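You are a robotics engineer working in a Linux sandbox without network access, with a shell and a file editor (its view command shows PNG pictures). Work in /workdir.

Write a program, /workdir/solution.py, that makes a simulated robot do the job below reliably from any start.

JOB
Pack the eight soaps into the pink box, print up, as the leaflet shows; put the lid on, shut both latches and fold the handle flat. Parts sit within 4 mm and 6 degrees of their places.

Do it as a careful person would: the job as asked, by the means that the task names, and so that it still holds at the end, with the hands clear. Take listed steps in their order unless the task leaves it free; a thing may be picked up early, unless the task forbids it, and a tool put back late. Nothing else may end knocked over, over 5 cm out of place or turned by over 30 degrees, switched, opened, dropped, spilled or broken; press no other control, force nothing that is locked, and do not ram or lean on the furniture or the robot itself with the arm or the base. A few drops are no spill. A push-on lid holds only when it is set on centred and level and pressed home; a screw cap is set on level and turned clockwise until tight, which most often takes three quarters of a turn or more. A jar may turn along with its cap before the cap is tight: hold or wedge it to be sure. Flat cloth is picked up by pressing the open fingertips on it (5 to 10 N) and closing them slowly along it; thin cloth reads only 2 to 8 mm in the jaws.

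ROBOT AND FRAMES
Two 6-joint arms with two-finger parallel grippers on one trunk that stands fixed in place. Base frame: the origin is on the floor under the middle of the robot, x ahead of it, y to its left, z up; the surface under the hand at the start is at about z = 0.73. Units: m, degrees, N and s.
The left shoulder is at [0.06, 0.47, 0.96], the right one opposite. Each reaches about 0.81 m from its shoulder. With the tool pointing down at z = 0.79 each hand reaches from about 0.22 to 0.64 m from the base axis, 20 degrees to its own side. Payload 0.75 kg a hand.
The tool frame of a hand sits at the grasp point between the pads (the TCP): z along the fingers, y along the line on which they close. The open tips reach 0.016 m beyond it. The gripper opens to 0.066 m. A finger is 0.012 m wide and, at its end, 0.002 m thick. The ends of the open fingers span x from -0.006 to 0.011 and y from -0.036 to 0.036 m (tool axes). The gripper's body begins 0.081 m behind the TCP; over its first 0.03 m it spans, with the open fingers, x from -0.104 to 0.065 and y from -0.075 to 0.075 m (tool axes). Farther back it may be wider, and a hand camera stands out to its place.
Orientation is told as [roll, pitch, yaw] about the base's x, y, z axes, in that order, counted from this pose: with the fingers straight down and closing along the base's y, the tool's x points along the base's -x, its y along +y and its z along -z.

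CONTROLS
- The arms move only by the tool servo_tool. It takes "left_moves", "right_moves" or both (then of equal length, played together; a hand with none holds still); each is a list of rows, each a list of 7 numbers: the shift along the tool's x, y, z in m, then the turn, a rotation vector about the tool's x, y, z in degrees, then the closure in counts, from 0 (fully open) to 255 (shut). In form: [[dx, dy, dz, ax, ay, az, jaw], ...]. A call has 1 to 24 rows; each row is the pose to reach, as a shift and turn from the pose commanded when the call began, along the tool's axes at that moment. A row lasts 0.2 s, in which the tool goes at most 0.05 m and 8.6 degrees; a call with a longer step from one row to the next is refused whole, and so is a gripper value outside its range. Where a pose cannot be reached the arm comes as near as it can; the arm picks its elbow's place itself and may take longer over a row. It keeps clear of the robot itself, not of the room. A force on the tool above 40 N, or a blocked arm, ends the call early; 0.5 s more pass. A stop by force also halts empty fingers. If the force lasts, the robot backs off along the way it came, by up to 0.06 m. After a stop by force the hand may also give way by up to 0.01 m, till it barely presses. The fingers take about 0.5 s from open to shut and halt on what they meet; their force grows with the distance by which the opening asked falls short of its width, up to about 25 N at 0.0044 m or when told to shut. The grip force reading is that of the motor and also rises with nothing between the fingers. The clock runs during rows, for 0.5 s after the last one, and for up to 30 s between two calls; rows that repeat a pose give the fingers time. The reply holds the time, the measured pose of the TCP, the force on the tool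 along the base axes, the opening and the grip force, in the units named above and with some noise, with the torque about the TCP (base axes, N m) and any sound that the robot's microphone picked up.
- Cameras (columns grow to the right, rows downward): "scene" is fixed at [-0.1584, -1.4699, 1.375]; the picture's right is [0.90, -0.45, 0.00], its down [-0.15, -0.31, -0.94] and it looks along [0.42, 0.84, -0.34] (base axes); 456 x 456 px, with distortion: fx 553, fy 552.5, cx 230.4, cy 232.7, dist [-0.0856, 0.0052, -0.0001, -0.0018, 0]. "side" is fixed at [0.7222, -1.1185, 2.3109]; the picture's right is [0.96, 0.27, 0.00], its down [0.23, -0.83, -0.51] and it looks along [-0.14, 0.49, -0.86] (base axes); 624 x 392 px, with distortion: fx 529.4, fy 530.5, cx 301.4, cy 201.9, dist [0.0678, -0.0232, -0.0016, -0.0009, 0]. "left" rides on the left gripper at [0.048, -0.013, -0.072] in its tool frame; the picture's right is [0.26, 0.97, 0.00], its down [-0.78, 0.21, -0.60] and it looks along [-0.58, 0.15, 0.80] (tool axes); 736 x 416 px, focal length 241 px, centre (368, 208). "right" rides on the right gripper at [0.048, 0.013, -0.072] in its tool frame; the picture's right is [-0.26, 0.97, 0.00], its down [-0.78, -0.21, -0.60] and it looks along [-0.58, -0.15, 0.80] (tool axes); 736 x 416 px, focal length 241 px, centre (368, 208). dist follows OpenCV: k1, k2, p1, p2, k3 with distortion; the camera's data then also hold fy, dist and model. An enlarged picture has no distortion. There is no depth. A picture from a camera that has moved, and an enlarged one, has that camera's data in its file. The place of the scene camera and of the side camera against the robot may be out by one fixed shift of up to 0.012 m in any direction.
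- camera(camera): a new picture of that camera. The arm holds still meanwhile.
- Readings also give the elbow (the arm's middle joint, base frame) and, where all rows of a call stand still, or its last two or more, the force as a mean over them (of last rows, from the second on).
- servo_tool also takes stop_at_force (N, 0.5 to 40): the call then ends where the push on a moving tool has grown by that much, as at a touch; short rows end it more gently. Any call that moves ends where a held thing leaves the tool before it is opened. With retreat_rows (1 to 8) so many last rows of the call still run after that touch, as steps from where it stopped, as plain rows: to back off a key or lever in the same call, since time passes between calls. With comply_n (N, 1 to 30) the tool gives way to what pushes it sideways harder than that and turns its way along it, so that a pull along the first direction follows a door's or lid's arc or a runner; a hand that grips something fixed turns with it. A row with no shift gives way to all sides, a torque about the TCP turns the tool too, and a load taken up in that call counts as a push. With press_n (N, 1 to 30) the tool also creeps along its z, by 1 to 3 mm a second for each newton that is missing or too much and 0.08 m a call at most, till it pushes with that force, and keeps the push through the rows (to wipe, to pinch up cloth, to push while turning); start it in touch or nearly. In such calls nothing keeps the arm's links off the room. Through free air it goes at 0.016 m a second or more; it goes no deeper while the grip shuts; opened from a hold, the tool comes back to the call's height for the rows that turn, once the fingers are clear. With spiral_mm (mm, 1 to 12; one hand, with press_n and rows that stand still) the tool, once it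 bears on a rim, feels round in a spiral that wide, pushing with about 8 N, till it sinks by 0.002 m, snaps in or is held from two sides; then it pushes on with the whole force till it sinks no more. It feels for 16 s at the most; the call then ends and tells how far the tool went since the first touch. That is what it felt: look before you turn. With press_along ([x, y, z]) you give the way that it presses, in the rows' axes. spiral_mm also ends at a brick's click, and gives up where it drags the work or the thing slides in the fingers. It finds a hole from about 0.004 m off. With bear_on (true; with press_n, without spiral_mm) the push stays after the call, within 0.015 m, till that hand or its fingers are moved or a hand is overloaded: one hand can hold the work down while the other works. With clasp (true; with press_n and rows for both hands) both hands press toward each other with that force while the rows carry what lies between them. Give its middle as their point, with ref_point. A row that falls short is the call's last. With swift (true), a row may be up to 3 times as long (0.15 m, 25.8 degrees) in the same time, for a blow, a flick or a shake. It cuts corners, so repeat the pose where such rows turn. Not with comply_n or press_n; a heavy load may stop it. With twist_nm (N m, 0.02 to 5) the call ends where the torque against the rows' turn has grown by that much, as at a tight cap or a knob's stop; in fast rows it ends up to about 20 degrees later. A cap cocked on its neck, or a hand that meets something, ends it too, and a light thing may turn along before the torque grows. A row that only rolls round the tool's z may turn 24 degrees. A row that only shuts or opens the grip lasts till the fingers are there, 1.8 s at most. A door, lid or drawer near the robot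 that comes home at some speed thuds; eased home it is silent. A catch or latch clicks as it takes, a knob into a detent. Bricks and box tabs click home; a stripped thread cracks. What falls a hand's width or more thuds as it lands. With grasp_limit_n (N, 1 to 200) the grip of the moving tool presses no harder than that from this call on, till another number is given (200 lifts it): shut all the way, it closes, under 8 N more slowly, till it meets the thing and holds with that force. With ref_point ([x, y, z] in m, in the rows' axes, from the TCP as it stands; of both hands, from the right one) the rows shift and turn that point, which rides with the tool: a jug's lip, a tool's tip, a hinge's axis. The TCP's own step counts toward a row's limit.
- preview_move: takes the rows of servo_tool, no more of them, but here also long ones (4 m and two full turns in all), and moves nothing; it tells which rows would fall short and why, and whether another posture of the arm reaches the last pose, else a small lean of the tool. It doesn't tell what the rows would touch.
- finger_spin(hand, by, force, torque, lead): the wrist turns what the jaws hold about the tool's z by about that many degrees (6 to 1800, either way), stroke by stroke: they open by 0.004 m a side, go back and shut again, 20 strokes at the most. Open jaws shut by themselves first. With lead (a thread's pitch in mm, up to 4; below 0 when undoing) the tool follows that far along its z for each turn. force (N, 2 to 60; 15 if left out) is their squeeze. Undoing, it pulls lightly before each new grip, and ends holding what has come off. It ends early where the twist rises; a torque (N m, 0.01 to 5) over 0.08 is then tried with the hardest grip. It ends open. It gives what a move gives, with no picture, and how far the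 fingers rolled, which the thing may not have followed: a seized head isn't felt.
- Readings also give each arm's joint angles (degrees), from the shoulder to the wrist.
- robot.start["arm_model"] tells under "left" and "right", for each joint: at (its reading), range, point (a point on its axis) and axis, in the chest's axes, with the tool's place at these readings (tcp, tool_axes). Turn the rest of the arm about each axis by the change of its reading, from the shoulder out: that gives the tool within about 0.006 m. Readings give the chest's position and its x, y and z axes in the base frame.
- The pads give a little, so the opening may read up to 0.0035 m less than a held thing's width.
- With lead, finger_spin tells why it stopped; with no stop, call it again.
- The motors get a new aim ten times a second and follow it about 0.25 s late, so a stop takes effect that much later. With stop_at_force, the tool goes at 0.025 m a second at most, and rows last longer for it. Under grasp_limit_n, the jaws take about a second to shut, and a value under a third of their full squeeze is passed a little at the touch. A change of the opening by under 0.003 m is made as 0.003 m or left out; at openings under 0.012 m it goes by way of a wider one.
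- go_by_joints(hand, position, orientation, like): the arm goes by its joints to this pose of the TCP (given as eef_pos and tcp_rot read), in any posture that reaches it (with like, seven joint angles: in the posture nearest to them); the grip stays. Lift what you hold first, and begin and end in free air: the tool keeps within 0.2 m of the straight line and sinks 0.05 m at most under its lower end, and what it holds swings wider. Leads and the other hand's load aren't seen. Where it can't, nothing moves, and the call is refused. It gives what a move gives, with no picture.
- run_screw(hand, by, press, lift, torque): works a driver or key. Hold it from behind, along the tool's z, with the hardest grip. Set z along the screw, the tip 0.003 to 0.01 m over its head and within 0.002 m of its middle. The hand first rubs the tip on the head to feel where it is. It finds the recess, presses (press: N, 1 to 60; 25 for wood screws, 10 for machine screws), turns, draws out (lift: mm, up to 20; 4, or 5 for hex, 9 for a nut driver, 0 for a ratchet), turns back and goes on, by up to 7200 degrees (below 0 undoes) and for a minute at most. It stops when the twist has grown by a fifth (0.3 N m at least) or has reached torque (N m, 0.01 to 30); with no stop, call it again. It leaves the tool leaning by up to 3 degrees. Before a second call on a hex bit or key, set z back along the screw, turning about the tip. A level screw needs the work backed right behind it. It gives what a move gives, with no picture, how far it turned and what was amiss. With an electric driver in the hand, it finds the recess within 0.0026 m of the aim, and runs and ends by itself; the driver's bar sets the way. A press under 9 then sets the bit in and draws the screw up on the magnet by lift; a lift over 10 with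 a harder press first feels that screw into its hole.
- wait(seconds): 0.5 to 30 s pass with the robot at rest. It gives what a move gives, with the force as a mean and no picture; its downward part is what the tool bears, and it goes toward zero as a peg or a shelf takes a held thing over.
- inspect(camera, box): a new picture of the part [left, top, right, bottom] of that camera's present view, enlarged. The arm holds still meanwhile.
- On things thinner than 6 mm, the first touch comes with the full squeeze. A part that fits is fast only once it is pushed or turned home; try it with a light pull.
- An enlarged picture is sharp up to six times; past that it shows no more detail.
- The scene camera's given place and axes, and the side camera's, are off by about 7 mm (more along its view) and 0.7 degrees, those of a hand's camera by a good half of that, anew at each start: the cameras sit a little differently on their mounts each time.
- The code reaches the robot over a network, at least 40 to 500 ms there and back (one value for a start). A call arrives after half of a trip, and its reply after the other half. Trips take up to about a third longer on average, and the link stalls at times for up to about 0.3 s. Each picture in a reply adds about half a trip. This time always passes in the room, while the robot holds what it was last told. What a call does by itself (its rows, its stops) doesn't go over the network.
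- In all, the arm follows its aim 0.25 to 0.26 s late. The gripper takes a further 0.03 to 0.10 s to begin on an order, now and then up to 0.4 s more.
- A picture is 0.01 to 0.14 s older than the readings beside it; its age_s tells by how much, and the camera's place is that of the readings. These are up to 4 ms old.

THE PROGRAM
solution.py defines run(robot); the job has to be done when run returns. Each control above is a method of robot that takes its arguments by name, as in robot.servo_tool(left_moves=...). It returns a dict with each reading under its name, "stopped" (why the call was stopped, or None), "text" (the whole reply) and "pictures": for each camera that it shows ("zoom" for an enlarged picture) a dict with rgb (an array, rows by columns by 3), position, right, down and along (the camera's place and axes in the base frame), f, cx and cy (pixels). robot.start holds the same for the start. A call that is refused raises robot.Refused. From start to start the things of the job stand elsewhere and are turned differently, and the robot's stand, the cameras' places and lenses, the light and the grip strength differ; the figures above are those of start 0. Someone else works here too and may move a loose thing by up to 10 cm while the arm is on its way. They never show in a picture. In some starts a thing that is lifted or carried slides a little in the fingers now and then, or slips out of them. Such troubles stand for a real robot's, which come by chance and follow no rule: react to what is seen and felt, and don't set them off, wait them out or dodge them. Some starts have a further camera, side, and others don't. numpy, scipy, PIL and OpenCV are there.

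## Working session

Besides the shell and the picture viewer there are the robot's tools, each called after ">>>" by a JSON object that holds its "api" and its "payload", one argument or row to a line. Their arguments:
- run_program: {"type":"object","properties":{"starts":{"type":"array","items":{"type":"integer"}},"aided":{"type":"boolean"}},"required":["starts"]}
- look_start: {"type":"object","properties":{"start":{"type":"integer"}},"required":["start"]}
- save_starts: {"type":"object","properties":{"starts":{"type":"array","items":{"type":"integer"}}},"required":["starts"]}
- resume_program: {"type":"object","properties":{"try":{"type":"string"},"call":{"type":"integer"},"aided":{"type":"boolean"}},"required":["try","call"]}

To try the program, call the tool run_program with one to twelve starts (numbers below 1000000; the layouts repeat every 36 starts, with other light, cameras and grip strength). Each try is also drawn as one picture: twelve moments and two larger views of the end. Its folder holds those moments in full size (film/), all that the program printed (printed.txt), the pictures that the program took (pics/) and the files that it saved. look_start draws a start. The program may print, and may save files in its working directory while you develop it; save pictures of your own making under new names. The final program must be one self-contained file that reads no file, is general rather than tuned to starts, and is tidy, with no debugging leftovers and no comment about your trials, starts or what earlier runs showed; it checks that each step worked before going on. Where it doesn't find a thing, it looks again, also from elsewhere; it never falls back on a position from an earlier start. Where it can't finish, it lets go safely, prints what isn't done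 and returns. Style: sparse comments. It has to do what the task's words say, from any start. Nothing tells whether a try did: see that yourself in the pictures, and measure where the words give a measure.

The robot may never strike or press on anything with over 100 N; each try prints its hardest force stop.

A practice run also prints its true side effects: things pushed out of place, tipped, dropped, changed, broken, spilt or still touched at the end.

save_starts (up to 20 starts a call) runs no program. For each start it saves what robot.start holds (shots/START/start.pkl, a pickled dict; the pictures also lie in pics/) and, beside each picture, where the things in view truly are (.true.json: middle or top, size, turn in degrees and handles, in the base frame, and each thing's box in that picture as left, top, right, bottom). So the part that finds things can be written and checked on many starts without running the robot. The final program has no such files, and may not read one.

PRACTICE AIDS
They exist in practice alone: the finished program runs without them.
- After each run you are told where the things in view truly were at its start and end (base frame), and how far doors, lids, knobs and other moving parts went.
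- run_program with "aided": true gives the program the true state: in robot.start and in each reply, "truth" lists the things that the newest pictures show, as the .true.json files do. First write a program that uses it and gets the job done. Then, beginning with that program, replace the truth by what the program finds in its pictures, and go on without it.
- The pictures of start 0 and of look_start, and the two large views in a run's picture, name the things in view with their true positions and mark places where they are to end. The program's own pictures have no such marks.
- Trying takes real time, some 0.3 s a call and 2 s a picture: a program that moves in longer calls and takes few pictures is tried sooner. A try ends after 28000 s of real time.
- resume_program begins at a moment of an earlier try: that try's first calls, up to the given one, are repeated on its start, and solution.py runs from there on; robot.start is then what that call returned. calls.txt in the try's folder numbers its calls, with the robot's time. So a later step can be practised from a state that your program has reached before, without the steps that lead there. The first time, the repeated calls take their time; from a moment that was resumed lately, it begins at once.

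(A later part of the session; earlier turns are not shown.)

```bash
cd /workdir/dev; cat src/c_world.py src/f_plan.py
```

```text
# ---------------------------------------------------------------- where things and hands truly are

# An arm's errors: joint offsets, sag under gravity, the tool's and the shoulder's seat, and a
# part that wanders with the posture.
ERROR_SPREAD = np.r_[1.5, 2, 2, 3, 3, 3.5, 0.15, 0.3, 1.5, 1.5,
                     spread(0.003, 1), spread(0.004, 0.4), spread(0.0007, 0.15)]
ERRORS = len(ERROR_SPREAD)


def true_tool(hand, q, error, load):
    bent = q + error[..., :6]
    bent[..., 1:5] += error[..., 6:10] * (gravity_torques(hand, q, load) + [10, -4, 0, 0])
    seat = pose(SHOULDER[hand]) @ from_twist(error[..., 16:22]) @ pose(-SHOULDER[hand])
    return seat @ forward(hand, bent) @ from_twist(error[..., 10:16] + error[..., 22:])


class Thing:
    def __init__(self, kind, slots):
        self.kind, self.name, self.slots = kind, NAMES[kind], slots
        self.z = self.table_z = TABLE + (SOAP[kind][2] if kind in SOAP else 0)
        self.lean = self.slot = None
        self.found = self.known = self.packed = False


class Estimate:
    """A Kalman filter over both arms' errors and the place (x, y, yaw) of each thing."""

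    def __init__(self):
        self.x, self.P = np.zeros(2 * ERRORS), np.diag(np.tile(ERROR_SPREAD, 2) ** 2)
        self.slots = {hand: np.arange(ERRORS) + i * ERRORS for i, hand in enumerate(HANDS)}
        self.last_joints = {hand: np.zeros(6) for hand in HANDS}

    def new_thing(self, kind):
        self.x, self.P = np.pad(self.x, (0, 3)), np.pad(self.P, (0, 3))
        return Thing(kind, np.arange(len(self.x) - 3, len(self.x)))

    def put(self, thing, T, z=None, doubt=(0.1, 0.1, 30)):
        self.x[thing.slots] = T[0, 3], T[1, 3], yaw_of(T)
        self.P[thing.slots] = self.P[:, thing.slots] = 0
        self.loosen(thing, doubt)
        thing.z, thing.lean = z or thing.z, None

    def loosen(self, thing, doubt):
        self.P[thing.slots, thing.slots] += np.square(doubt)

    def pose(self, thing):
        level = flat(*self.x[thing.slots], thing.z)
        return level if thing.lean is None else level @ thing.lean

    def tool(self, hand, q, load):
        return true_tool(hand, q, self.x[self.slots[hand]], load)

    def joints(self, hand, T, load):
        """The joint readings at which the tool truly is at T."""
        aim = T
        for _ in range(4):
            q = joints(hand, aim)
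            q[..., 2] = np.maximum(q[..., 2], 1)
            aim = forward(hand, q) @ inv(self.tool(hand, q, load)) @ T
        return joints(hand, aim)

    def follow(self, hand, q):
        kept = np.exp(-norm((q - self.last_joints[hand]) / [40, 40, 40, 80, 80, 120]))
        slots = self.slots[hand][-6:]
        self.x[slots] *= kept
        self.P[slots] *= kept
        self.P[:, slots] *= kept
        self.P[slots, slots] += (1 - kept ** 2) * ERROR_SPREAD[-6:] ** 2
        self.last_joints[hand] = q

    def doubt_arm(self, hand, doubt):
        slots = self.slots[hand][-6:]
        self.P[slots, slots] += doubt ** 2

    def update(self, thing, view, sighting, limit=35):
        """Takes in a sighting; False if it doesn't fit the thing lying level where it was."""
        slots = np.r_[self.slots[view.hand], thing.slots]
        carry = adjoint(sighting.T)
        noise = (np.linalg.inv(sighting.information + np.diag(spread(0.1, 30) ** -2))
                 + carry * spread(0.0004, 0.4 if thing.kind in SOAP else 0.1) ** 2 @ carry.T)
        x, step = self.x, 1e-5
        for _ in range(4):
            trial = x[slots] + step * np.eye(len(slots) + 1)[:, 1:]
            camera = true_tool(view.hand, view.q, trial[:, :ERRORS], view.load) @ view.mount
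            miss = to_twist(sighting.T @ inv(flat(*trial[:, ERRORS:].T, thing.z)) @ camera)
            H = (miss[0] - miss[1:]).T / step
            news = miss[0] + H @ (x - self.x)[slots]
            shared = self.P[:, slots] @ H.T
            trust = np.linalg.inv(H @ shared[slots] + noise)
            x = self.x + shared @ trust @ news
        self.surprise = news @ trust @ news  # DEBUG
        if news @ trust @ news > limit:
            return False
        self.x, self.P = x, self.P - shared @ trust @ shared.T
        self.P = (self.P + self.P.T) / 2
        return True


# ---------------------------------------------------------------- making room and bringing things into reach

HOVER = shift(0, 0, 0.045)
WORK_Y = (-0.86, 0.4)
EFFORT = {'red': 3, 'green': 3, 'cream': 3, 'lid': 4, 'box': 7, 'leaflet': np.inf}
ELBOW_ROOM = {'box': 0.018, 'lid': 0.008, 'leaflet': 0.01, **dict.fromkeys(SOAP, 0.003)}


class Hold:
    """A way to take hold of a thing: to carry it, to drag it by its top, or to slide it by its rim."""

    def __init__(self, how, hand, grip, cost, opening=OPEN, last_grip=None):
        self.how, self.hand, self.grip, self.cost, self.opening = how, hand, grip, cost, opening
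        self.points, self.last_grip = gripper_points(opening), grip if last_grip is None else last_grip

    def grips(self, count):
        return between(self.grip, self.last_grip, np.linspace(0, 1, count))


class Move:
    def __init__(self, thing, hold, goal, cost, blockers, volume):
        self.thing, self.hold, self.goal, self.cost = thing, hold, goal, cost
        self.blockers, self.volume = blockers, volume


def either_way(how, hands, grips, opening=OPEN):
    return [Hold(how, hand, turn('z', flip) @ grip, cost, opening)
            for hand in hands for grip, cost in grips for flip in (0, 180)]


SOAP_HOLDS = either_way('carry', HANDS, [(grip_pose(tilt, offset, 0.017), 1 + tilt / 60 - 20 * offset)
                                         for tilt, offset in ((0, 0), (15, 0), (30, 0), (40, -0.012))])
LID_HOLDS = either_way('carry', ['right'], [(shift(z=0.055) @ grip_pose(tilt, 0, 0.016), 1 + tilt / 30)
                                            for tilt in (0, 12, 25)], 0.04)
BOX_HOLDS = either_way('slide', ['right'], [(shift(x, y, BOX_HEIGHT) @ grip_pose(tilt, 0, 0.014), 1 + tilt / 40 + 5 * abs(x))
                                            for x in (-0.06, 0, 0.06) for y in (-0.09, 0.09) for tilt in (0, 20)], 0.045)


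# Lean, how far toward the near end, roll and turn aside. Leaning by over 42 degrees, the tips need their broad side.
DRAG_STYLES = [(*style, aside) for style in ((-15, 0, 0), (15, 0, 0), (30, 0, 0), (37, 0.02, 0), (41, 0.05, 0), (48, 0.05, 90))
               for aside in (0, -25, 25, -50, 50) if abs(aside) < 50 or style[0] < 0]


def drag_holds(T):
    """Fingertips on a soap's top. For a far one they lean and take its near end, then straighten on the way."""
    holds = []
    for hand, (tilt, nearer, roll, aside) in itertools.product(HANDS, DRAG_STYLES):
        away = unit(apply(inv(T), [SHOULDER[hand]])[0] * [-1, -1, 0])
        heading = turn('z', np.arctan2(away[1], away[0]) / DEG + aside)
        spot = pose(np.clip(-nearer * away, [-0.028, -0.003, 0], [0.028, 0.003, 0])) @ heading @ shift(-0.004)
        first, last = spot @ turn('y', -np.array([tilt, min(tilt, 22)])) @ DOWN @ turn('z', roll) @ inv(TIP)
        holds.append(Hold('drag', hand, first, 2.5 + (abs(tilt) + roll / 2) / 60 + abs(aside) / 100, 0 if roll else 0.02, last))
    return holds


class Planner:
    def __init__(self, estimate, layout, front, failures=(), bold=False):
        self.estimate, self.layout, self.front, self.failures, self.bold = estimate, layout, front, failures, bold

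    def holds(self, thing):
        if thing.kind in SOAP:
            return SOAP_HOLDS + drag_holds(self.layout[thing])
        return LID_HOLDS if thing.kind == 'lid' else BOX_HOLDS

    def reach_cost(self, hold, tools):
        """For each row of tool poses: nothing if well within reach, endless if not all are reached."""
        cost = np.full(len(tools), np.inf)
        near = (joints(hold.hand, tools)[..., 2] > -6).all(1)
        if near.any():
            q = self.estimate.joints(hold.hand, tools[near], 0.2)
            margin = np.min([joint_margin(q) - 2, q[..., 1] - (13 if hold.how == 'drag' else 10), q[..., 2] - 15,
                             1000 * body_gap(hold.hand, q, hold.points) - 5], (0, 2))
            smooth = (np.ptp(q[..., 3:], axis=1) < 170).all(1) | (tools.shape[1] < 3)
            cost[near] = np.where((margin > -2.5 * self.bold) & smooth, 0.5 * ramp(-margin, -15, 0), np.inf)
        for T in self.failures:
            cost += 1.5 * (norm(tools[:, 0] - T).max(1) < 0.2) * (norm(tools[:, 0, :3, 3] - T[:3, 3]) < 0.015)
        return cost

    def holding(self, hold, ways, others):
        """Cost and things in the way of the gripper, for each row of the thing's poses."""
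        tools = ways @ hold.grips(ways.shape[1])
        if hold.how == 'carry':
            tools = np.concatenate([tools, HOVER @ tools], 1)
        cost = self.reach_cost(hold, tools)
        fine, blocked = np.isfinite(cost), np.zeros((len(ways), len(others)), bool)
        if fine.any():
            points = apply(tools[fine, :ways.shape[1]], hold.points).reshape(fine.sum(), -1, 3)
            room = gaps(others, points)
            blocked[fine] = room < [ELBOW_ROOM[thing.kind] / (1 + self.bold) for thing in others]
            cost[fine] += 0.5 * ramp(-room.min(1), -0.015, 0)
        return cost, blocked

    def gripping(self, places, holds, others, fixed=()):
        """Cost of, things in the way of, and choice of the best of these holds at each place."""
        costs, blocks = zip(*(self.holding(hold, places[:, None], others) for hold in holds))
        costs = np.array(costs) + np.array([[hold.cost] for hold in holds])
        best = (costs + self.effort(np.array(blocks), others, fixed)).argmin(0)
        each = np.arange(len(places))
        return costs[best, each], np.array(blocks)[best, each], best

    @staticmethod
    def effort(blocked, others, fixed):
        return np.where(blocked, [np.inf if thing in fixed else EFFORT[thing.kind] for thing in others], 0).sum(-1)

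    def places(self, thing, xs, ys, yaws):
        places = flat(*grid(xs, ys, yaws).T, thing.table_z)
        a, b = PRISMS[thing.kind][0][:2]
        feet = apply(places, grid([-a, a], [-b, b], [0]) * 0.75)
        return places[(feet[..., 0].min(1) > self.front) & (feet[..., 1].min(1) > WORK_Y[0])
                      & (feet[..., 1].max(1) < WORK_Y[1])]

    def moves(self, thing, holds, goals, cost=0.0, blocked=False, fixed=()):
        """The best moves to any of these goals, one for each set of things in the way."""
        here, others, body = self.layout[thing], without(self.layout, thing), SPACE[thing.kind]
        if not len(goals):
            return []
        room = gaps(others, apply(goals, body))
        cost = cost + 0.6 * ramp(-room.min(1), -0.03, -0.01) + norm(goals[:, :2, 3] - here[:2, 3])
        blocked = blocked | (room < 0.01)
        usable = np.isfinite(cost + self.effort(blocked, others, fixed))
        goals, cost, blocked, found, swept = goals[usable], cost[usable], blocked[usable], {}, None
        for hold in holds if len(goals) else []:
            start_cost, start_blocked = self.holding(hold, here[None, None], others)
            if not np.isfinite(start_cost + self.effort(start_blocked, others, fixed))[0]:
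                continue
            if hold.how == 'carry':
                ways, in_way = goals[:, None], blocked | start_blocked
            else:
                if swept is None:
                    swept = np.stack([between(here, goal, np.linspace(0, 1, 9)) for goal in goals])
                    room = np.min([gaps(others, apply(swept[:, i], body)) for i in range(1, 9)], 0)
                    brushed = room < np.minimum(0.008, gaps(others, apply(here, body)) - 0.001)
                ways, in_way = swept[:, ::2], blocked | brushed
            way_cost, way_blocked = self.holding(hold, ways, others)
            in_way = in_way | way_blocked
            total = cost + hold.cost + start_cost + way_cost + self.effort(in_way, others, fixed)
            if hold.how == 'drag':
                total += np.where(np.abs(wrap(yaw_of(goals) - yaw_of(here))) < 1, 0, np.inf)
            for i in np.argsort(total)[:60]:
                blockers = tuple(itertools.compress(others, in_way[i]))
                if total[i] < (found[blockers].cost if blockers in found else np.inf):
                    way = np.stack([here, goals[i]]) if hold.how == 'carry' else swept[i]
                    volume = np.concatenate([apply(way @ hold.grips(len(way)), hold.points), apply(way, body)], 1)
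                    found[blockers] = Move(thing, hold, goals[i], total[i], blockers, volume.reshape(-1, 3))
        return sorted(found.values(), key=lambda move: move.cost)

    def nearby(self, thing):
        x, y, yaw = *self.layout[thing][:2, 3], yaw_of(self.layout[thing])
        steps = np.array([-0.2, -0.16, -0.125, -0.095, -0.07, -0.045, -0.02, 0, 0.02, 0.045, 0.07, 0.1, 0.14, 0.2])
        if thing.kind in SOAP:
            return self.places(thing, x + steps[:-3], y + steps, [yaw])
        return self.places(thing, x + steps[1:-2:2], y + steps[1::2], yaw + np.array([0, -25, 25, -60, 60]))

    def clearing(self, thing, pending=()):
        """Moves that take a thing out of the way of the pending moves, to where it can be taken again."""
        goals, others = self.nearby(thing), without(self.layout, thing)
        if thing.kind in SOAP:
            spread_out = self.places(thing, np.arange(0.27, 0.6, 0.04), np.arange(-0.75, 0.4, 0.04), [0, 90])
            goals = np.concatenate([goals, spread_out])
        for move in (move for move in pending if move.thing is not thing):
            volume = move.volume[move.volume[:, 2] < thing.table_z + PRISMS[thing.kind][-1][-1] + 0.03]
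            volume = np.unique(np.round(volume / 0.008), axis=0) * 0.008
            if len(goals) and len(volume):
                goals = goals[gaps({thing: np.eye(4)}, apply(inv(goals), volume))[:, 0] > 0.018]
        if not len(goals):
            return []
        later = {**others, **{move.thing: move.goal for move in pending if move.thing.kind == 'box'}}
        fixed = [move.thing for move in pending if move.thing.kind != 'box' or len(pending) > 1]
        if thing.kind == 'box':
            return self.moves(thing, BOX_HOLDS, goals, fixed=fixed)
        cost, blocked, _ = self.gripping(goals, SOAP_HOLDS if thing.kind in SOAP else LID_HOLDS, later, fixed)
        cost += self.effort(blocked, later, fixed + [other for other in later if other.kind == 'box'])
        return self.moves(thing, self.holds(thing), goals, cost - 1, fixed=fixed)

    def first_step(self, moves, pending=()):
        """The best of these moves if its way is free, else a move that helps to free it."""
        for move in moves[:4 if not pending else 2]:
            if not move.blockers:
                return move
            for blocker in move.blockers if len(pending) < 3 else ():
                step = self.first_step(self.clearing(blocker, (*pending, move)), (*pending, move))
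                if step:
                    return step
        return None

    def taking(self, thing, holds, fixed):
        """The move, without a goal, of picking a thing up where it lies."""
        here, others = self.layout[thing], without(self.layout, thing)
        cost, blocked, choice = self.gripping(here[None], holds, others, fixed)
        cost, hold = (cost + self.effort(blocked, others, fixed))[0] - 1, holds[choice[0]]
        blockers = tuple(itertools.compress(others, blocked[0]))
        return [Move(thing, hold, None, cost, blockers, apply(here @ hold.grip, hold.points))] if cost < np.inf else []

    def toward_pick(self, soaps, holds, fixed):
        """The next move toward picking up one of these soaps with one of these holds."""
        moves = [move for soap in soaps for move in self.taking(soap, holds, fixed)]
        if all(move.blockers for move in moves):
            for soap in soaps:
                others = without(self.layout, soap)
                goals = np.concatenate([self.nearby(soap), self.places(
                    soap, np.arange(0.27, 0.47, 0.02), np.arange(-0.12, 0.13, 0.02), np.arange(0, 360, 30))])
                cost, blocked, _ = self.gripping(goals, holds, others, fixed)
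                moves += self.moves(soap, self.holds(soap), goals, cost - 1, blocked, fixed)
                if not self.taking(soap, SOAP_HOLDS, list(others)):
                    for move in self.clearing(soap):
                        move.cost += 1.5
                        moves += [move] if move.hold.how == 'drag' and not set(move.blockers) & set(fixed) else []
        return self.first_step(sorted(moves, key=lambda move: move.cost))

    def stranded(self, soap, box, place):
        """Whether the box, standing at this place, would keep both arms from a soap."""
        fixed = {thing: T for thing, T in self.layout.items() if thing is soap or thing.kind == 'leaflet'}
        then, now = (Planner(self.estimate, {**fixed, box: T}, self.front, (), self.bold)
                     for T in (place, self.layout[box]))
        if then.taking(soap, SOAP_HOLDS, [box]):
            return False
        return bool(now.taking(soap, SOAP_HOLDS, [box])) or all(move.blockers for move in then.clearing(soap))

    def toward_box_place(self, box, goals, cost):
        """The next move toward having the box at the best of these places."""
        moves = self.moves(box, BOX_HOLDS, goals, cost)[:4]
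        for move in moves:
            stranded = tuple(thing for thing in self.layout if thing.kind in SOAP and thing not in move.blockers
                             and self.stranded(thing, box, move.goal))
            move.blockers, move.cost = stranded + move.blockers, move.cost + 5 * len(stranded)
        return self.first_step(sorted(moves, key=lambda move: move.cost))
```

```bash
cd /workdir/dev; cat src/g_look.py
```

```text
# ---------------------------------------------------------------- looking

EDGES = {'box': box_edges, 'lid': lid_edges, 'closed': closed_edges}
# What a thing looks like from above: its colour, its half sizes and their height in its frame.
TOPS = {'box': ('box', RIM_OUT[:2], 0.14), 'lid': ('lid', LID_OUT[:2], 0.013), 'closed': ('lid', LID_OUT[:2], 0.152),
        **{kind: (kind, size[:2] / 2, 0) for kind, size in SOAP.items()}}
FACE = {kind: grid(np.linspace(-0.42, 0.42, 6) * size[0], np.linspace(-0.4, 0.4, 3) * size[1], [0])
        for kind, size in SOAP.items()}
FACE['box'], FACE['lid'] = outline_points(RIM_OUT, BOX_HEIGHT, 5, 3, 1)[0], outline_points(LID_OUT, 0.013, 5, 3, 1)[0]
LEAST_PART = {'box': 0.2, 'lid': 0.4, 'red': 0.4, 'green': 0.4, 'cream': 0.4}
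CLEAR_RAY = (0, -0.47, 1)
PARKED = {'left': flat(0.3, 0.42, -10, 1.04) @ DOWN, 'right': flat(0.3, -0.55, 0, 1.04) @ DOWN}
SQUARE = {'left': [-15, -35], 'right': [15, 35]}
LOOKOUTS = (('left', 0.27, 0.22), ('left', 0.42, 0.2), ('left', 0.58, 0.2), ('right', 0.3, -0.15), ('right', 0.47, -0.1),
            ('right', 0.64, -0.2), ('right', 0.6, -0.6), ('right', 0.45, -0.65), ('right', 0.3, -0.62))


class Scene:
    """The things on the table and the means to keep track of them."""

    def __init__(self, robot):
        self.robot, self.estimate = robot, Estimate()
        self.arms = {hand: Arm(robot, hand, self.estimate) for hand in HANDS}
        self.box, self.lid, self.leaflet = map(self.estimate.new_thing, ('box', 'lid', 'leaflet'))
        self.soaps = [self.estimate.new_thing(kind) for kind in ['red'] * 4 + ['green', 'cream'] * 2]
        self.things, self.pose = [self.box, self.lid, *self.soaps], self.estimate.pose
        self.front, self.busy, self.surveyed, self.patches = 1.0, None, False, []

    def held(self):
        return [arm.held for arm in self.arms.values() if arm.held]

    def loose(self):
        return [thing for thing in self.things if thing not in self.held() and not thing.packed]

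    def over_box(self, point):
        return outline_distance(apply(inv(self.pose(self.box)), [point]), RIM_IN)[0] < 0

    def layout(self, *leave_out):
        layout = {thing: self.pose(thing) for thing in self.loose() if thing.found}
        if self.lid.packed:
            layout[self.lid] = up(LID_SEAT) @ self.pose(self.box)
        layout[self.leaflet] = (self.pose(self.leaflet) if self.leaflet.found else flat(0.6, 0.16, 0)) @ LEANING
        return without(layout, *leave_out)

    def shape(self, thing):
        return 'closed' if thing is self.box and self.lid.packed else thing.kind

    def take(self, hand):
        """The arm to work with, once the other is out of its way."""
        if self.busy != hand:
            other = self.arms['left' if hand == 'right' else 'right']
            other.travel(PARKED[other.hand], self.layout())
        self.busy = hand
        return self.arms[hand]

    def viewpoint(self, arm, point, distance, yaws=None, tilts=(-10, 3, 15, 28, 40), ray=CLEAR_RAY):
        away = point - SHOULDER[arm.hand]
        yaws = np.arctan2(away[1], away[0]) / DEG + np.array([0, 25, -25]) if yaws is None else yaws
        for more, tilt, yaw in itertools.product((0, 0.05, 0.1, 0.16), tilts, yaws):
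            T = turn('z', yaw) @ turn('y', -tilt) @ DOWN
            T[:3, 3] = point - apply(T @ arm.mount, [unit(np.array(ray)) * (distance + more)])[0]
            q = arm.joints_for(T)
            if min(joint_margin(q), q[2] - 15) > 2 and arm.room(T, self.layout()) > 0.02:
                return T
        raise Setback(f'the {arm.hand} arm has no place to look from')

    def look_at(self, arm, point, distance, *choices):
        arm.travel(self.viewpoint(arm, np.asarray(point), distance, *choices), self.layout())
        return self.observe(arm)

    def calibrate(self, arm, point):
        """Finds the camera's seat from the fingers in its picture, and its white balance from the table."""
        arm.travel(self.viewpoint(arm, np.array(point), 0.38), self.layout())
        fits, nominal = [], camera_mount(arm.hand)
        for opening in (0.042, OPEN, 0.05, 0.034, OPEN):
            arm.fingers(opening)
            view = arm.picture()
            sighting = see_fingers(view, nominal, arm.gap)
            if sighting and sighting.match > 0.7:
                fits.append(to_twist(inv(sighting.T @ nominal)))
            agreeing = [fit for fit in fits if norm((fit - fits[-1])[:3]) < 0.001]
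            if len(agreeing) > 1 and opening == OPEN:
                arm.mount = nominal @ from_twist(np.mean(agreeing, 0))
                view.hide_fingers(arm.mount, arm.gap)
                colours, seen = view.rectify(view.rgb, inv(arm.tool @ arm.mount) @ flat(0.52, -0.22, 0), (125, 45), 0.01)
                colours = colours[seen > 0] + 1
                grey = np.median(colours / colours.mean(1, keepdims=True), 0)
                arm.balance = arm.balance / grey
                return
        raise Setback(f'the {arm.hand} camera does not show its fingers clearly')

    def camera(self, view):
        return self.estimate.tool(view.hand, view.q, view.load) @ view.mount

    def visible(self, view, thing):
        """The part of a thing's upper face that this picture should show well."""
        camera, points = self.camera(view), apply(self.pose(thing), FACE[thing.kind])
        local, rays = apply(inv(camera), points), camera[:3, 3] - points
        shown = ((sample(view.free, view.project(local)) > 0.99) & (local[:, 2] > 0.02)
                 & (unit(rays)[:, 2] > (0.55 if thing.kind in SOAP else 0.42)) & (norm(rays) < (0.5 if thing.kind in SOAP else 0.65)))
        if thing.packed:
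            above = [other for other in self.soaps if other.packed and other.known and other.z > thing.z + 0.02
                     and norm((self.pose(other) - self.pose(thing))[:2, 3]) < 0.045]
            line = points[:, None] + rays[:, None] * np.linspace(0, 1, 25)[:, None]
            shown &= (wall_gap(apply(inv(self.pose(self.box)), line)) > 0) & (not above)
        return shown.mean()

    def box_moved(self, before):
        """Moves what is packed along with the box, whose two ends look alike."""
        if (inv(before) @ self.pose(self.box))[0, 0] < 0:
            self.estimate.x[self.box.slots[2]] += 180
        for soap in self.soaps:
            if soap.packed:
                self.estimate.put(soap, self.pose(self.box) @ inv(before) @ self.pose(soap), doubt=(0.005, 0.005, 2))

    def accept(self, view, thing, sighting):
        """Takes in a sighting of a thing: where it was, level at a new place, or propped up on something."""
        estimate, before, seen = self.estimate, self.pose(thing), self.camera(view) @ sighting.T
        if not (thing.known and thing.lean is None and estimate.update(thing, view, sighting)):
            saved = estimate.x.copy(), estimate.P.copy(), thing.lean
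            estimate.put(thing, seen)
            if not estimate.update(thing, view, sighting):
                propped = 5 < tilt_of(seen) < 50 or (abs(seen[2, 3] - thing.z) > 0.012 and tilt_of(seen) < 50)
                if not (propped and thing.kind in SOAP and sighting.match > 0.75 and sighting.seen > 0.6):
                    estimate.x, estimate.P, thing.lean = saved
                    return False
                thing.lean = inv(self.pose(thing)) @ seen
            if thing is self.box:
                self.box_moved(before)
        for other in self.soaps:
            # Two soaps can't lie in one place.
            if thing.kind in SOAP and norm((self.pose(other) - self.pose(thing))[:3, 3] * [1, 1, 1.5]) < 0.036:
                other.known &= other in self.held()
        thing.found = thing.known = True
        view.sightings[thing] = sighting
        return True

    def refresh(self, view, thing):
        T = inv(self.camera(view)) @ self.pose(thing)
        if thing.kind in SOAP:
            sighting = see_soap(view, thing.kind, T) or see_soap(view, thing.kind, T, 0.026, np.arange(-24, 25, 6))
        else:
            sighting = follow_outline(view, T, EDGES[self.shape(thing)])
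        return bool(sighting) and self.accept(view, thing, sighting)

    def glance(self, arm, thing, T):
        """Looks at a thing from T, and from a little aside if glare or the fingers hide it there."""
        for aside in T @ pose([(0, 0, 0), (0.03, 0, -0.04), (0.02, 0.035, -0.075), (0.02, -0.035, -0.075)]):
            room, least = (arm.room(place, self.layout()) for place in (aside, T))
            if joint_margin(arm.joints_for(aside)) > -3 and room >= min(least, 0.015):
                arm.travel(aside, self.layout())
                if abs(arm.gap - arm.opening) > 0.004 and not arm.held:
                    arm.fingers(arm.opening)
                view = self.observe(arm)
                if thing in view.sightings or self.refresh(view, thing):
                    return view
        thing.known = False
        raise Setback(f'the {thing.name} is not where it was')

    def scan(self, view, things, z):
        """Searches a picture at this height for things of one kind that aren't where they were thought to be."""
        kind, shape, before = things[0].kind, self.shape(things[0]), self.camera(view)
        colour, half, top = TOPS[shape]
        blobs = find_blobs(view, before, colour, half, z + top, *((6, 0.012) if kind in SOAP else (2, 0.03)))
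        self.patches += [(score, kind, (x, y)) for x, y, _, score in blobs if score > 0.3]
        for x, y, yaw, _ in sorted(blobs, key=lambda blob: norm(blob[:2] - before[:2, 3]) * (kind in SOAP)):
            T = inv(before) @ flat(x, y, yaw, z)
            if kind in SOAP:
                sighting = see_soap(view, kind, T, 0.014, np.add.outer([0, 180], [-12, -6, 0, 6, 12]).ravel())
            else:
                sighting = see_outline(view, T, EDGES[shape], (24, 16, 12, 8, 6, 4, 3, 3))
            if not sighting or sighting.seen < 0.5 or norm(sighting.T[:3, 3]) > 0.65:
                continue
            place = (self.camera(view) @ sighting.T)[:3, 3]
            if things[0].packed and not self.over_box(place):
                continue
            away = {thing: norm((self.pose(thing)[:3, 3] - place) * [1, 1, 2 * thing.packed]) for thing in things}
            options = ([thing for thing in things if thing.known and away[thing] < 0.045]
                       or [thing for thing in things if not thing.known])
            if options and min(options, key=away.get) not in view.sightings:
                self.accept(view, min(options, key=away.get), sighting)

    def observe(self, arm):
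        """Takes a picture and brings all that it shows up to date."""
        view = arm.picture()
        view.hide_fingers(arm.mount, arm.gap)
        view.sightings, view.grasp = {}, None
        if arm.held:
            kind, T = arm.held.kind, inv(arm.mount) @ arm.grasp
            if kind in SOAP:
                sighting = see_soap(view, kind, T, 0.01) or see_soap(view, kind, T @ shift(z=-0.008), 0.03)
            else:
                sighting = see_nearest(view, T, lid_edges)
                if sighting:
                    # Only the long edges show, so the lid is taken to hang from the same spot of its handle.
                    pinch = apply(inv(arm.mount), [[TIP[0, 3], 0, 0.002]])
                    sighting.T = sighting.T @ shift((apply(inv(sighting.T), pinch) - apply(inv(T), pinch))[0, 0])
            if sighting:
                arm.grasp = view.grasp = arm.mount @ sighting.T
            view.hide(apply(inv(arm.mount) @ arm.grasp, BODY[kind]), 5)
        self.check(view, [self.box])
        if not self.lid.packed:
            self.check(view, [soap for soap in self.soaps if soap.packed and self.box.known])
            free = view.free.copy()
            if self.box.known:
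                view.hide(apply(inv(self.camera(view)) @ self.pose(self.box), BODY['box']), 2)
            self.check(view, [thing for thing in self.loose() if thing is not self.box])
            view.free = free
        return view

    def check(self, view, things):
        for thing in things:
            if thing.known:
                self.estimate.loosen(thing, (0.0001, 0.0001, 0.03))
                part = 0.5 if self.shape(thing) == 'closed' else self.visible(view, thing)
                if part > LEAST_PART[thing.kind] and not self.refresh(view, thing) and not thing.packed:
                    thing.known = part < (0.6 if thing is self.box else 0.9)
        for lost in {thing.kind: thing for thing in things if not thing.known}.values():
            for rise in (0, 0.03, -0.03) if lost.packed else (0,):
                if not lost.known:
                    self.scan(view, [thing for thing in things if thing.kind == lost.kind], lost.z + rise)

    def find_leaflet(self, view):
        """The foot of the leaflet is where a wide bright sheet begins behind the bare table."""
        best, cell = (0.2, None), 0.005
        for yaw in np.arange(-12, 13, 2):
            T = flat(0.68, 0.16, yaw)
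            bright, seen = view.rectify(colour_map(view, 'leaflet'), inv(self.camera(view)) @ T, (151, 81), cell)
            kernel = np.pad(np.ones((84, 5), np.float32), ((0, 0), (5, 0)), constant_values=-1)
            kernel = np.pad(kernel, ((6, 6), (0, 0)))
            kernel[:6, 5:] = kernel[-6:, 5:] = -1
            score = cv2.filter2D((bright - 0.5) * seen, -1, kernel / 420, borderType=cv2.BORDER_CONSTANT)
            _, top, _, (column, row) = cv2.minMaxLoc(score)
            best = max(best, (top, T @ shift((column - 40.5) * cell, (row - 75) * cell)), key=lambda item: item[0])
        if best[1] is not None and best[0] > 0.4:
            self.estimate.put(self.leaflet, best[1])
            self.leaflet.found = True

    def look_round(self, thing, place, sides=3):
        """Looks for a thing of this kind at a place from one side after the other, since glare can hide it."""
        point = np.array([*place, thing.table_z + TOPS[self.shape(thing)][2]])
        hands = sorted(HANDS, key=lambda hand: norm(SHOULDER[hand] - point) - 0.1 * (hand == self.busy))
        missing = [other for other in self.things if other.kind == thing.kind and not other.known]
        for hand, tilts in [(hands[0], (0, 12, 25, 40)), (hands[0], (38, 25)), (hands[1], (10, 25, 40))][:sides]:
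            try:
                T = self.viewpoint(self.arms[hand], point, 0.27 if thing.kind in SOAP else 0.33, None, tilts)
            except Setback:
                continue
            self.take(hand).travel(T, self.layout())
            self.observe(self.arms[hand])
            if any(other.known for other in missing):
                return

    def unexplained(self, kinds, visited):
        """Patches of colour, best first, that lie at no known thing and have not been visited."""
        known = {thing: T for thing, T in self.layout().items() if thing.known or thing is self.leaflet}
        return [(kind, place) for _, kind, place in sorted(self.patches, reverse=True)
                if kind in kinds and 0.18 < place[0] < 0.75 and all(norm(np.subtract(place, other)) > 0.06 for other in visited)
                and gaps(known, np.array([[*place, TABLE + 0.02]])).min() > 0.012]

    def search(self, things):
        """Looks for these things where they last were, at patches of their colour, and from all round."""
        for thing in things:
            if thing.found and not thing.known:
                self.look_round(thing, self.pose(thing)[:2, 3], 1)
        lookouts, visited = list(itertools.product((False, True), LOOKOUTS)), []
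        while missing := {thing.kind: thing for thing in things if not thing.known}:
            patches = self.unexplained(missing, visited)
            if patches and len(visited) < 3 + (2 * len(LOOKOUTS) - len(lookouts)) // 2:
                kind, place = patches[0]
                visited.append(place)
                self.look_round(missing[kind], place)
            elif lookouts:
                again, (hand, x, y) = lookouts.pop(0)
                self.look_at(self.take(hand), (x + 0.06 * again, y, TABLE + 0.03), 0.36, None if again else SQUARE[hand])
            else:
                raise Setback('not found: ' + ', '.join(thing.name for thing in missing.values()))
        if all(thing.known for thing in self.loose()):
            self.patches = []

    def survey(self):
        """Finds everything; seeing things from several postures also tells the arms' errors."""
        self.calibrate(self.take('right'), (0.42, -0.27, 0.82))
        self.observe(self.arms['right'])
        self.search([self.box])
        arm = self.take('right')
        for yaw in (-25, 60):
            self.look_at(arm, self.pose(self.box)[:3, 3] + [0, 0, BOX_HEIGHT], 0.25, [yaw, 20])
        self.look_at(arm, (0.48, -0.6, TABLE), 0.4)
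        arm = self.take('left')
        self.calibrate(arm, (0.42, 0.14, 0.78))
        # The soaps look alike, so the left arm takes its bearings from the box first.
        self.look_at(arm, (0.38, 0.0, TABLE + 0.03), 0.36, [-50])
        self.look_at(arm, (0.42, 0.14, 0.78), 0.38)
        self.look_at(arm, (0.27, 0.22, TABLE + 0.03), 0.36, SQUARE['left'])
        for point, yaws in (((0.58, 0.18), [-15, 0]), ((0.66, 0.1), [-25])):
            if not self.leaflet.found:
                self.find_leaflet(self.look_at(arm, (*point, TABLE + 0.03), 0.36, yaws))
        self.search(self.loose())
        self.front = min(apply(self.pose(thing), prism_points(*PRISMS[thing.kind][0]))[:, 0].min() for thing in self.loose())
        self.surveyed = True
```

```bash
cd /workdir/dev; cat src/h_handle.py src/i_pack.py
```

```text
# ---------------------------------------------------------------- moving things about

def grip_width(thing):
    return SOAP[thing.kind][1] if thing.kind in SOAP else 0.0065


class Handling(Scene):
    def __init__(self, robot):
        super().__init__(robot)
        self.attempted, self.failures = [], []

    def approach(self, thing, hold, height=0.045):
        """Hovers over a thing until a fresh picture finds it right under the hand."""
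        arm = self.take(hold.hand)
        arm.opening, self.attempted = hold.opening, [self.pose(thing) @ hold.grip]
        for _ in range(3):
            planned = self.pose(thing)
            self.glance(arm, thing, up(height) @ planned @ hold.grip)
            change = to_twist(inv(planned) @ self.pose(thing))
            if norm(change[:2]) > 0.02 or abs(change[5]) > 12 * DEG:
                raise Setback(f'the {thing.name} lies elsewhere')
            if norm(change[:2]) < 0.008:
                break
        T = self.pose(thing) @ hold.grip
        if arm.room(T, self.layout(thing)) < 0:
            raise Setback(f'something is in the way at the {thing.name}')
        return arm, T

    def lower(self, arm, T, point=TIP, slack=0.002):
        """Goes down to T; False if something holds the tool up."""
        arm.line(T, step=0.012)
        for _ in range(3):
            high = arm.miss(T, point)[2]
            if high < slack or high > 0.007 or arm.pressed:
                break
            arm.line(up(-0.001) @ T)
        return arm.miss(T, point)[2] < slack + 0.002

    def grasp(self, arm, thing, T, lift):
        """Goes down round a thing, shuts the fingers on it and lifts it."""
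        top = apply(self.pose(thing), BODY[thing.kind])[:, 2].max()
        above = up(top + 0.007 - apply(T, gripper_points(arm.opening))[:, 2].min()) @ T
        arm.line(above, learn=True)
        arm.settle(above)
        if not self.lower(arm, T):
            raise Setback(f'a finger landed on the {thing.name}')
        opening = arm.opening
        arm.fingers(0)
        if not -0.005 < arm.gap - grip_width(thing) < 0.003:
            arm.fingers(opening)
            raise Setback(f'the fingers missed the {thing.name}')
        arm.held, arm.grasp, thing.packed = thing, inv(arm.tool) @ self.pose(thing), False
        arm.line(up(lift) @ arm.tool, step=0.012)
        self.check_held(arm)

    def pick(self, thing, hold):
        arm, T = self.approach(thing, hold)
        self.grasp(arm, thing, T, 0.04)
        return arm

    def check_held(self, arm):
        """Looks at what the hand holds, and at what else is in view."""
        view = self.observe(arm)
        if view.grasp is None:
            arm.fingers(0)
            if not -0.005 < arm.gap - grip_width(arm.held) < 0.003:
                raise Setback(f'the {arm.held.name} has slipped')
            view = self.observe(arm)
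        return view

    def release(self, arm, z):
        thing, T = arm.held, arm.tool @ arm.grasp
        arm.fingers(OPEN if thing.kind in SOAP else 0.04)
        arm.held = None
        middle = apply(T, [[0, 0, (TABLE - thing.table_z) / 2]])[0]
        self.estimate.put(thing, flat(*middle[:2], yaw_of(T)), z, (0.004, 0.004, 3))

    def set_down(self, arm, goal):
        arm.travel(up(0.035) @ goal @ inv(arm.grasp), self.layout())
        self.observe(arm)
        self.lower(arm, up(-0.0005) @ goal @ inv(arm.grasp), arm.grasp)
        self.release(arm, arm.held.table_z)
        arm.line(HOVER @ arm.tool, step=0.015)

    def put_aside(self, arm):
        """Sets what the hand holds down on the nearest free place."""
        thing, layout, here = arm.held, self.layout(), arm.tool @ arm.grasp
        planner = Planner(self.estimate, layout, self.front)
        goals = planner.places(thing, np.arange(0.27, 0.62, 0.03), np.arange(-0.75, 0.35, 0.03),
                               yaw_of(here) + np.arange(-90, 91, 45))
        cost, blocked = planner.holding(Hold('carry', arm.hand, inv(arm.grasp), 0), goals[:, None], layout)
        room = gaps(layout, apply(goals, SPACE[thing.kind])).min(1)
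        cost += norm(goals[:, :2, 3] - here[:2, 3]) + 2 * ramp(-room, -0.04, -0.01) + 10 * (blocked.any(1) | (room < 0.01))
        if cost.min() > 10:
            raise Setback(f'no free place for the {thing.name}')
        self.set_down(arm, goals[cost.argmin()])

    def carry(self, move):
        self.set_down(self.pick(move.thing, move.hold), move.goal)

    def slide(self, move):
        """Pinches the box's rim and slides the box along the table."""
        hold = move.hold
        arm, T = self.approach(self.box, hold)
        arm.line(up(0.02) @ T, learn=True)
        arm.settle(up(0.02) @ T, across=0.0015)
        self.lower(arm, T)
        arm.fingers(0)
        before = self.pose(self.box)
        grip = inv(before) @ arm.tool
        try:
            if not 0.006 < arm.gap < 0.02:
                raise Setback('the fingers missed the rim')
            arm.line(*between(before, move.goal, np.linspace(0.25, 1, 4)) @ grip, step=0.015)
        finally:
            self.estimate.put(self.box, arm.tool @ inv(grip), doubt=(0.01, 0.01, 5))
            self.box_moved(before)
            arm.fingers(hold.opening)
        arm.line(HOVER @ arm.tool)
        self.look_in_box(arm)

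    def drag(self, move):
        """Presses the fingertips on a thing and draws it along the table."""
        thing, hold = move.thing, move.hold
        arm, T = self.approach(thing, hold, 0.035)
        arm.line(up(0.012) @ T, learn=True)
        arm.settle(up(0.012) @ T, across=0.002, tries=3)
        force = 9 + tilt_of(T @ DOWN) / 8
        arm.press(T, force / 2)
        arm.press(up(arm.miss(T)[2]) @ T, force)
        start, way = self.pose(thing), (move.goal - self.pose(thing))[:3, 3] * [1, 1, 0]
        steps, height = int(norm(way) / 0.04) + 1, arm.miss(T)[2]
        print('pressing', (arm.miss(T) * 1000).round(1), arm.force, arm.q.round(), (arm.command - arm.q).round(1))  # DEBUG
        for part, grip in zip(np.arange(1, steps + 1) / steps, hold.grips(steps + 1)[1:]):
            arm.press(up(height) @ pose(part * way + 0.006 * unit(way)) @ start @ grip, force)
            print('dragging', (arm.miss(T) * 1000).round(1), arm.force)  # DEBUG
            if arm.miss(T)[2] < height - 0.008:
                break
            height = arm.miss(T)[2]
            self.estimate.put(thing, pose(arm.miss(T)) @ start, doubt=(0.02, 0.02, 15))
        arm.line(HOVER @ up(height - arm.miss(T)[2]) @ arm.tool)
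        self.glance(arm, thing, arm.tool)
        if (self.pose(thing) - start)[:3, 3] @ unit(way) < 0.3 * norm(way):
            raise Setback(f'the {thing.name} does not follow the fingers')

    def make(self, move):
        print('move', move.thing.kind, move.hold.how, move.hold.hand, self.pose(move.thing)[:2, 3].round(3), move.goal[:2, 3].round(3), yaw_of(move.goal).round())  # DEBUG
        {'carry': self.carry, 'slide': self.slide, 'drag': self.drag}[move.hold.how](move)

    def planners(self):
        """A cautious planner, and a bold one for when that finds no way."""
        self.search([thing for thing in self.loose() if not thing.known])
        return [Planner(self.estimate, self.layout(), self.front, self.failures, bold) for bold in (False, True)]

    def fetch(self, kind, holds):
        """Gets a thing of this kind into the right hand, making room and handing it over as needed."""
        for _ in range(10):
            things = [thing for thing in self.loose() if thing.kind == kind]
            move = next(filter(None, (planner.toward_pick(things, holds, [self.box]) for planner in self.planners())), None)
            if not move:
                break
            if move.goal is None:
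                return self.pick(move.thing, move.hold)
            self.make(move)
        raise Setback(f'no {NAMES[kind]} comes within reach')

    def box_view(self, arm, distance, aside):
        box = self.pose(self.box)
        yaw = wrap(yaw_of(box) - 90, 180) + 15 + aside
        return self.viewpoint(arm, box[:3, 3] + [0, 0, BOX_HEIGHT], distance, [yaw], (-10, 0, 10, 20), (-0.08, -0.27, 1))

    def look_in_box(self, arm, distance=0.22, aside=0):
        box = self.pose(self.box)
        view = self.glance(arm, self.box, self.box_view(arm, distance, aside))
        if arm.held and norm((self.pose(self.box) - box)[:2, 3]) > 0.015:
            raise Setback('the box has been moved')
        return view

    def back_off(self, arm):
        """Draws the hand straight up from between things."""
        points = apply(arm.tool, arm.points())
        near = gaps({self.box: self.pose(self.box)}, points)[0] < 0.01
        rise = TABLE + (BOX_HEIGHT + 0.025 if near else 0.07) - points[:, 2].min()
        if rise > 0.005:
            arm.go([arm.raised(arm.q, part * rise) for part in (0.33, 0.67, 1)], learn=False)

    def let_go(self, arm):
        """As a last resort, lowers what the hand holds onto whatever lies beneath."""
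        while (high := apply(arm.tool, arm.points())[:, 2].min() - TABLE) > 0.004 and not arm.pressed:
            if not self.lower(arm, up(-min(high, 0.015)) @ arm.tool):
                break
        self.release(arm, arm.held.table_z)
        self.back_off(arm)

    def write_off(self, arm):
        """What the hand held has fallen and has to be found again."""
        thing, arm.held = arm.held, None
        self.estimate.put(thing, arm.tool @ arm.grasp, thing.table_z)
        thing.known = False

    def recover(self):
        """Frees both hands after a setback; the hold that was last tried is avoided from now on."""
        self.failures, self.attempted = self.failures + self.attempted, []
        for arm in self.arms.values():
            if arm.held:
                arm.fingers(0)
                if arm.gap < max(grip_width(arm.held) - 0.008, 0.0015):
                    self.write_off(arm)
            self.back_off(arm)
            if arm.held:
                self.observe(arm)
                self.put_aside(arm)


# ---------------------------------------------------------------- packing

BOX_VIEWS = ((0.22, 0), (0.17, 30), (0.19, -30), (0.26, 0))
SLOT_PITCH = 0.071
SLOTS = [('red', -1), ('red', 1), ('green', 0)] * 2 + [('cream', -1), ('cream', 1)]
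# Tilt, offset and depth of the grip. In the first layer the hand leans, so that its cameras clear the rim and the walls.
SLOT_GRIPS = [(15, 0.016, 0.013)] * 2 + [(9, 0.007, 0.013)] + [(0, 0, 0.015)] * 5


def slot_pose(index):
    """Where a soap belongs, in the box's frame."""
    column = SLOTS[index][1]
    top = BOX_FLOOR + sum(SOAP[kind][2] for kind, other in SLOTS[:index + 1] if other == column)
    return shift(column * SLOT_PITCH, 0, top) @ turn('z', 90)


def rocked(kind, roll, pitch):
    """A soap tipped about its middle and raised to stand on its lowest edge."""
    middle = up(-SOAP[kind][2] / 2)
    T = turn('y', pitch) @ turn('x', roll)
    half = SOAP[kind] / 2 - 0.003
    return up(np.abs(T[..., 2, :3]) @ half - half[2]) @ middle @ T @ inv(middle)


def handy(box):
    """Whether the right arm can fill a box that stands so, and the arms can reach its latches."""
    x, y, askew = box[..., 0, 3], box[..., 1, 3], wrap(yaw_of(box) - 90, 180)
    left_end = np.stack([x - 0.33 * np.sin(askew * DEG), y + 0.33 * np.cos(askew * DEG)], -1)
    return ((0.36 < x) & (x < 0.535) & (-0.335 < y) & (y < -0.2) & (np.abs(askew) < 17)
            & (norm(left_end - SHOULDER['left'][:2]) < 0.592))


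class Packing(Handling):
    def __init__(self, robot):
        super().__init__(robot)
        self.tries = [0] * len(SLOTS)

    @property
    def filled(self):
        return {soap.slot: soap for soap in self.soaps if soap.packed}

    def station_box(self):
        """Brings the box to where both arms can work on it, its long side toward the robot."""
        for _ in range(14):
            planner, bold = self.planners()
            judge, here = bold if self.filled else planner, self.pose(self.box)
            if handy(here) and not any(judge.stranded(soap, self.box, here) for soap in self.loose() if soap.kind in SOAP):
                return
            goals = planner.places(self.box, np.arange(0.38, 0.53, 0.02), np.arange(-0.32, -0.21, 0.02),
                                   [82, 90, 98, -82, -90, -98])
            goals = goals[handy(shift(0.015, -0.012) @ goals)]
            cost = 12 * norm(goals[:, :2, 3] - [0.43, -0.27]) + np.abs(wrap(yaw_of(goals) - 95, 180)) / 20
            move = planner.toward_box_place(self.box, goals, cost) or bold.toward_box_place(self.box, goals, cost)
            if not move:
                break
            self.make(move)
        raise Setback('no room for the box')

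    def placing_pose(self, arm, slot):
        """The tool's pose that sets the held soap in this slot, as level as the walls allow."""
        kind, box = arm.held.kind, self.pose(self.box)
        slot = max((slot, slot @ turn('z', 180)), key=lambda T: -(box @ T @ inv(arm.grasp))[0, 0])
        angles = grid(np.arange(-18.0, 19), np.arange(-6.0, 7, 2))
        tools = slot @ rocked(kind, *angles.T) @ inv(arm.grasp)
        room = wall_gap(apply(tools, gripper_points(OPEN)))
        best = (np.abs(angles) @ [1, 3] + 4000 * np.maximum(0.0045 - room, 0)).argmin()
        print('placing', angles[best], room[best].round(4))  # DEBUG
        if room[best] < 0.0005:
            raise Setback(f'the {arm.held.name} sits badly in the fingers')
        return box @ tools[best]

    def set_in(self, arm, slot):
        """Lowers the held soap to this place in the box and lets go."""
        soap, top = arm.held, TABLE + slot[2, 3]
        middle = up(-SOAP[soap.kind][2] / 2)
        T = self.placing_pose(arm, slot)
        rise = min((arm.tool @ arm.grasp)[2, 3], TABLE + BOX_HEIGHT + 0.025 + SOAP[soap.kind][2]) - top
        arm.line(up(rise) @ T, up(0.011) @ T, learn=True)
        for _ in range(3):
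            grasp = arm.grasp
            arm.settle(up(0.003) @ T, grasp @ middle, 0.0007, 0.002)
            self.check_held(arm)
            if (np.abs(to_twist(inv(grasp) @ arm.grasp)) > spread(0.0008, 1.5)).any():
                T = self.placing_pose(arm, slot)
            miss = arm.miss(T, arm.grasp @ middle)
            print('settled', (miss * 1000).round(1), arm.force)  # DEBUG
            if norm(miss[:2]) < 0.0016 and miss[2] < 0.006:
                break
        if miss[2] > 0.008:
            raise Setback(f'the {soap.name} does not go down')
        soap.packed = True
        self.release(arm, top)
        # Seen from here and then from above with the rim, the soap tells the arm's error deep in the box.
        self.observe(arm)
        arm.line(up(TABLE + BOX_HEIGHT + 0.04 - top) @ arm.tool, step=0.015)

    def misfit(self, index):
        """How far a packed soap lies from its slot, as a part of what the job allows."""
        off = inv(self.pose(self.box) @ slot_pose(index)) @ self.pose(self.filled[index])
        return max(norm(off[:3, 3]) / 0.004, abs(wrap(yaw_of(off), 180)) / 6, tilt_of(off) / 6)

    def write_off(self, arm):
        thing = arm.held
        super().write_off(arm)
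        if thing.slot is not None and self.over_box(self.pose(thing)[:3, 3]):
            thing.packed, thing.z = True, TABLE + slot_pose(thing.slot)[2, 3]

    def see_packed(self, soap):
        """Looks into the box, from other places too if need be, till this soap shows."""
        arm = self.take('right')
        arm.opening = OPEN
        for distance, aside in BOX_VIEWS:
            if soap in self.look_in_box(arm, distance, aside).sightings:
                return
            soap.known = False
        soap.packed, soap.z = False, soap.table_z
        raise Setback(f'a {soap.name} is not seen in the box')

    def regrip(self, soap):
        """Takes hold of a soap in the box again."""
        arm, box, here = self.take('right'), self.pose(self.box), self.pose(soap)
        here = here @ turn('z', 180 * (here[0, 0] < 0))
        choices = grid(np.arange(-20, 21, 2), np.arange(0, 25, 3), np.arange(-0.01, 0.031, 0.005))
        roll, tilt, offset = choices.T
        tools = (here @ shift(offset, 0, -0.009 - 0.033 * np.abs(np.sin(roll * DEG)))
                 @ turn('x', roll) @ turn('y', -tilt) @ DOWN @ inv(TIP))
        points = apply(tools, gripper_points(OPEN))
        room = wall_gap(apply(inv(box), points))
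        others = {other: self.pose(other) for other in self.soaps if other.packed and other is not soap}
        if others:
            room = np.minimum(room, gaps(others, points).min(1) + 0.002)
        unusual = np.abs(choices - [0, *SLOT_GRIPS[soap.slot][:2]]) @ [1, 0.3, 200]
        best = (unusual + 4000 * np.maximum(0.004 - room, 0)).argmin()
        print('regrip', choices[best], room[best])  # DEBUG
        if room[best] < 0:
            raise Setback(f'the fingers have no room at the {soap.name}')
        arm.opening = OPEN
        arm.travel(up(TABLE + BOX_HEIGHT + 0.04 - here[2, 3]) @ tools[best], self.layout())
        self.grasp(arm, soap, tools[best], 0.012)
        return arm

    def pack_next(self):
        """Sets the next soap in, or one that is out of place again, and looks at the result."""
        self.search([self.box])
        index = self.unfinished_slots()[0]
        slot = slot_pose(index)
        if index in self.filled:
            if not self.filled[index].known:
                return self.see_packed(self.filled[index])
            if self.tries[index] > 8:
                raise Setback(f'a {self.filled[index].name} does not stay in its place')
            self.tries[index] += 1
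            arm = self.regrip(self.filled[index])
        else:
            self.station_box()
            arm = self.fetch(SLOTS[index][0], either_way('carry', ['right'], [(grip_pose(*SLOT_GRIPS[index]), 1)]))
            arm.held.slot = index
            self.look_in_box(arm, 0.19)
            if not self.filled:
                # Nothing guides the hand in the empty box, so the first soap goes by way of its middle.
                slot[0, 3], self.tries[index] = 0, -1
        self.set_in(arm, slot)
        self.see_packed(self.filled[index])
        off = inv(slot_pose(index)) @ inv(self.pose(self.box)) @ self.pose(self.filled[index])  # DEBUG
        print('PACKED', index, (off[:2, 3] * 1000).round(1), wrap(yaw_of(off), 180).round(1), 'true', true_off(self, index))  # DEBUG

    def unfinished_slots(self):
        def uncovered(index):
            return not any(other > index and SLOTS[other][1] == SLOTS[index][1] for other in self.filled)

        def allowed(index):
            tries = self.tries[index]
            return 2 if tries > 5 else min(0.65 + 0.08 * tries, 0.92) if index == max(self.filled) else 0.92

        askew = [index for index, soap in self.filled.items()
                 if uncovered(index) and (not soap.known or self.misfit(index) > allowed(index))]
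        return askew + [index for index in range(len(SLOTS)) if index not in self.filled]
```

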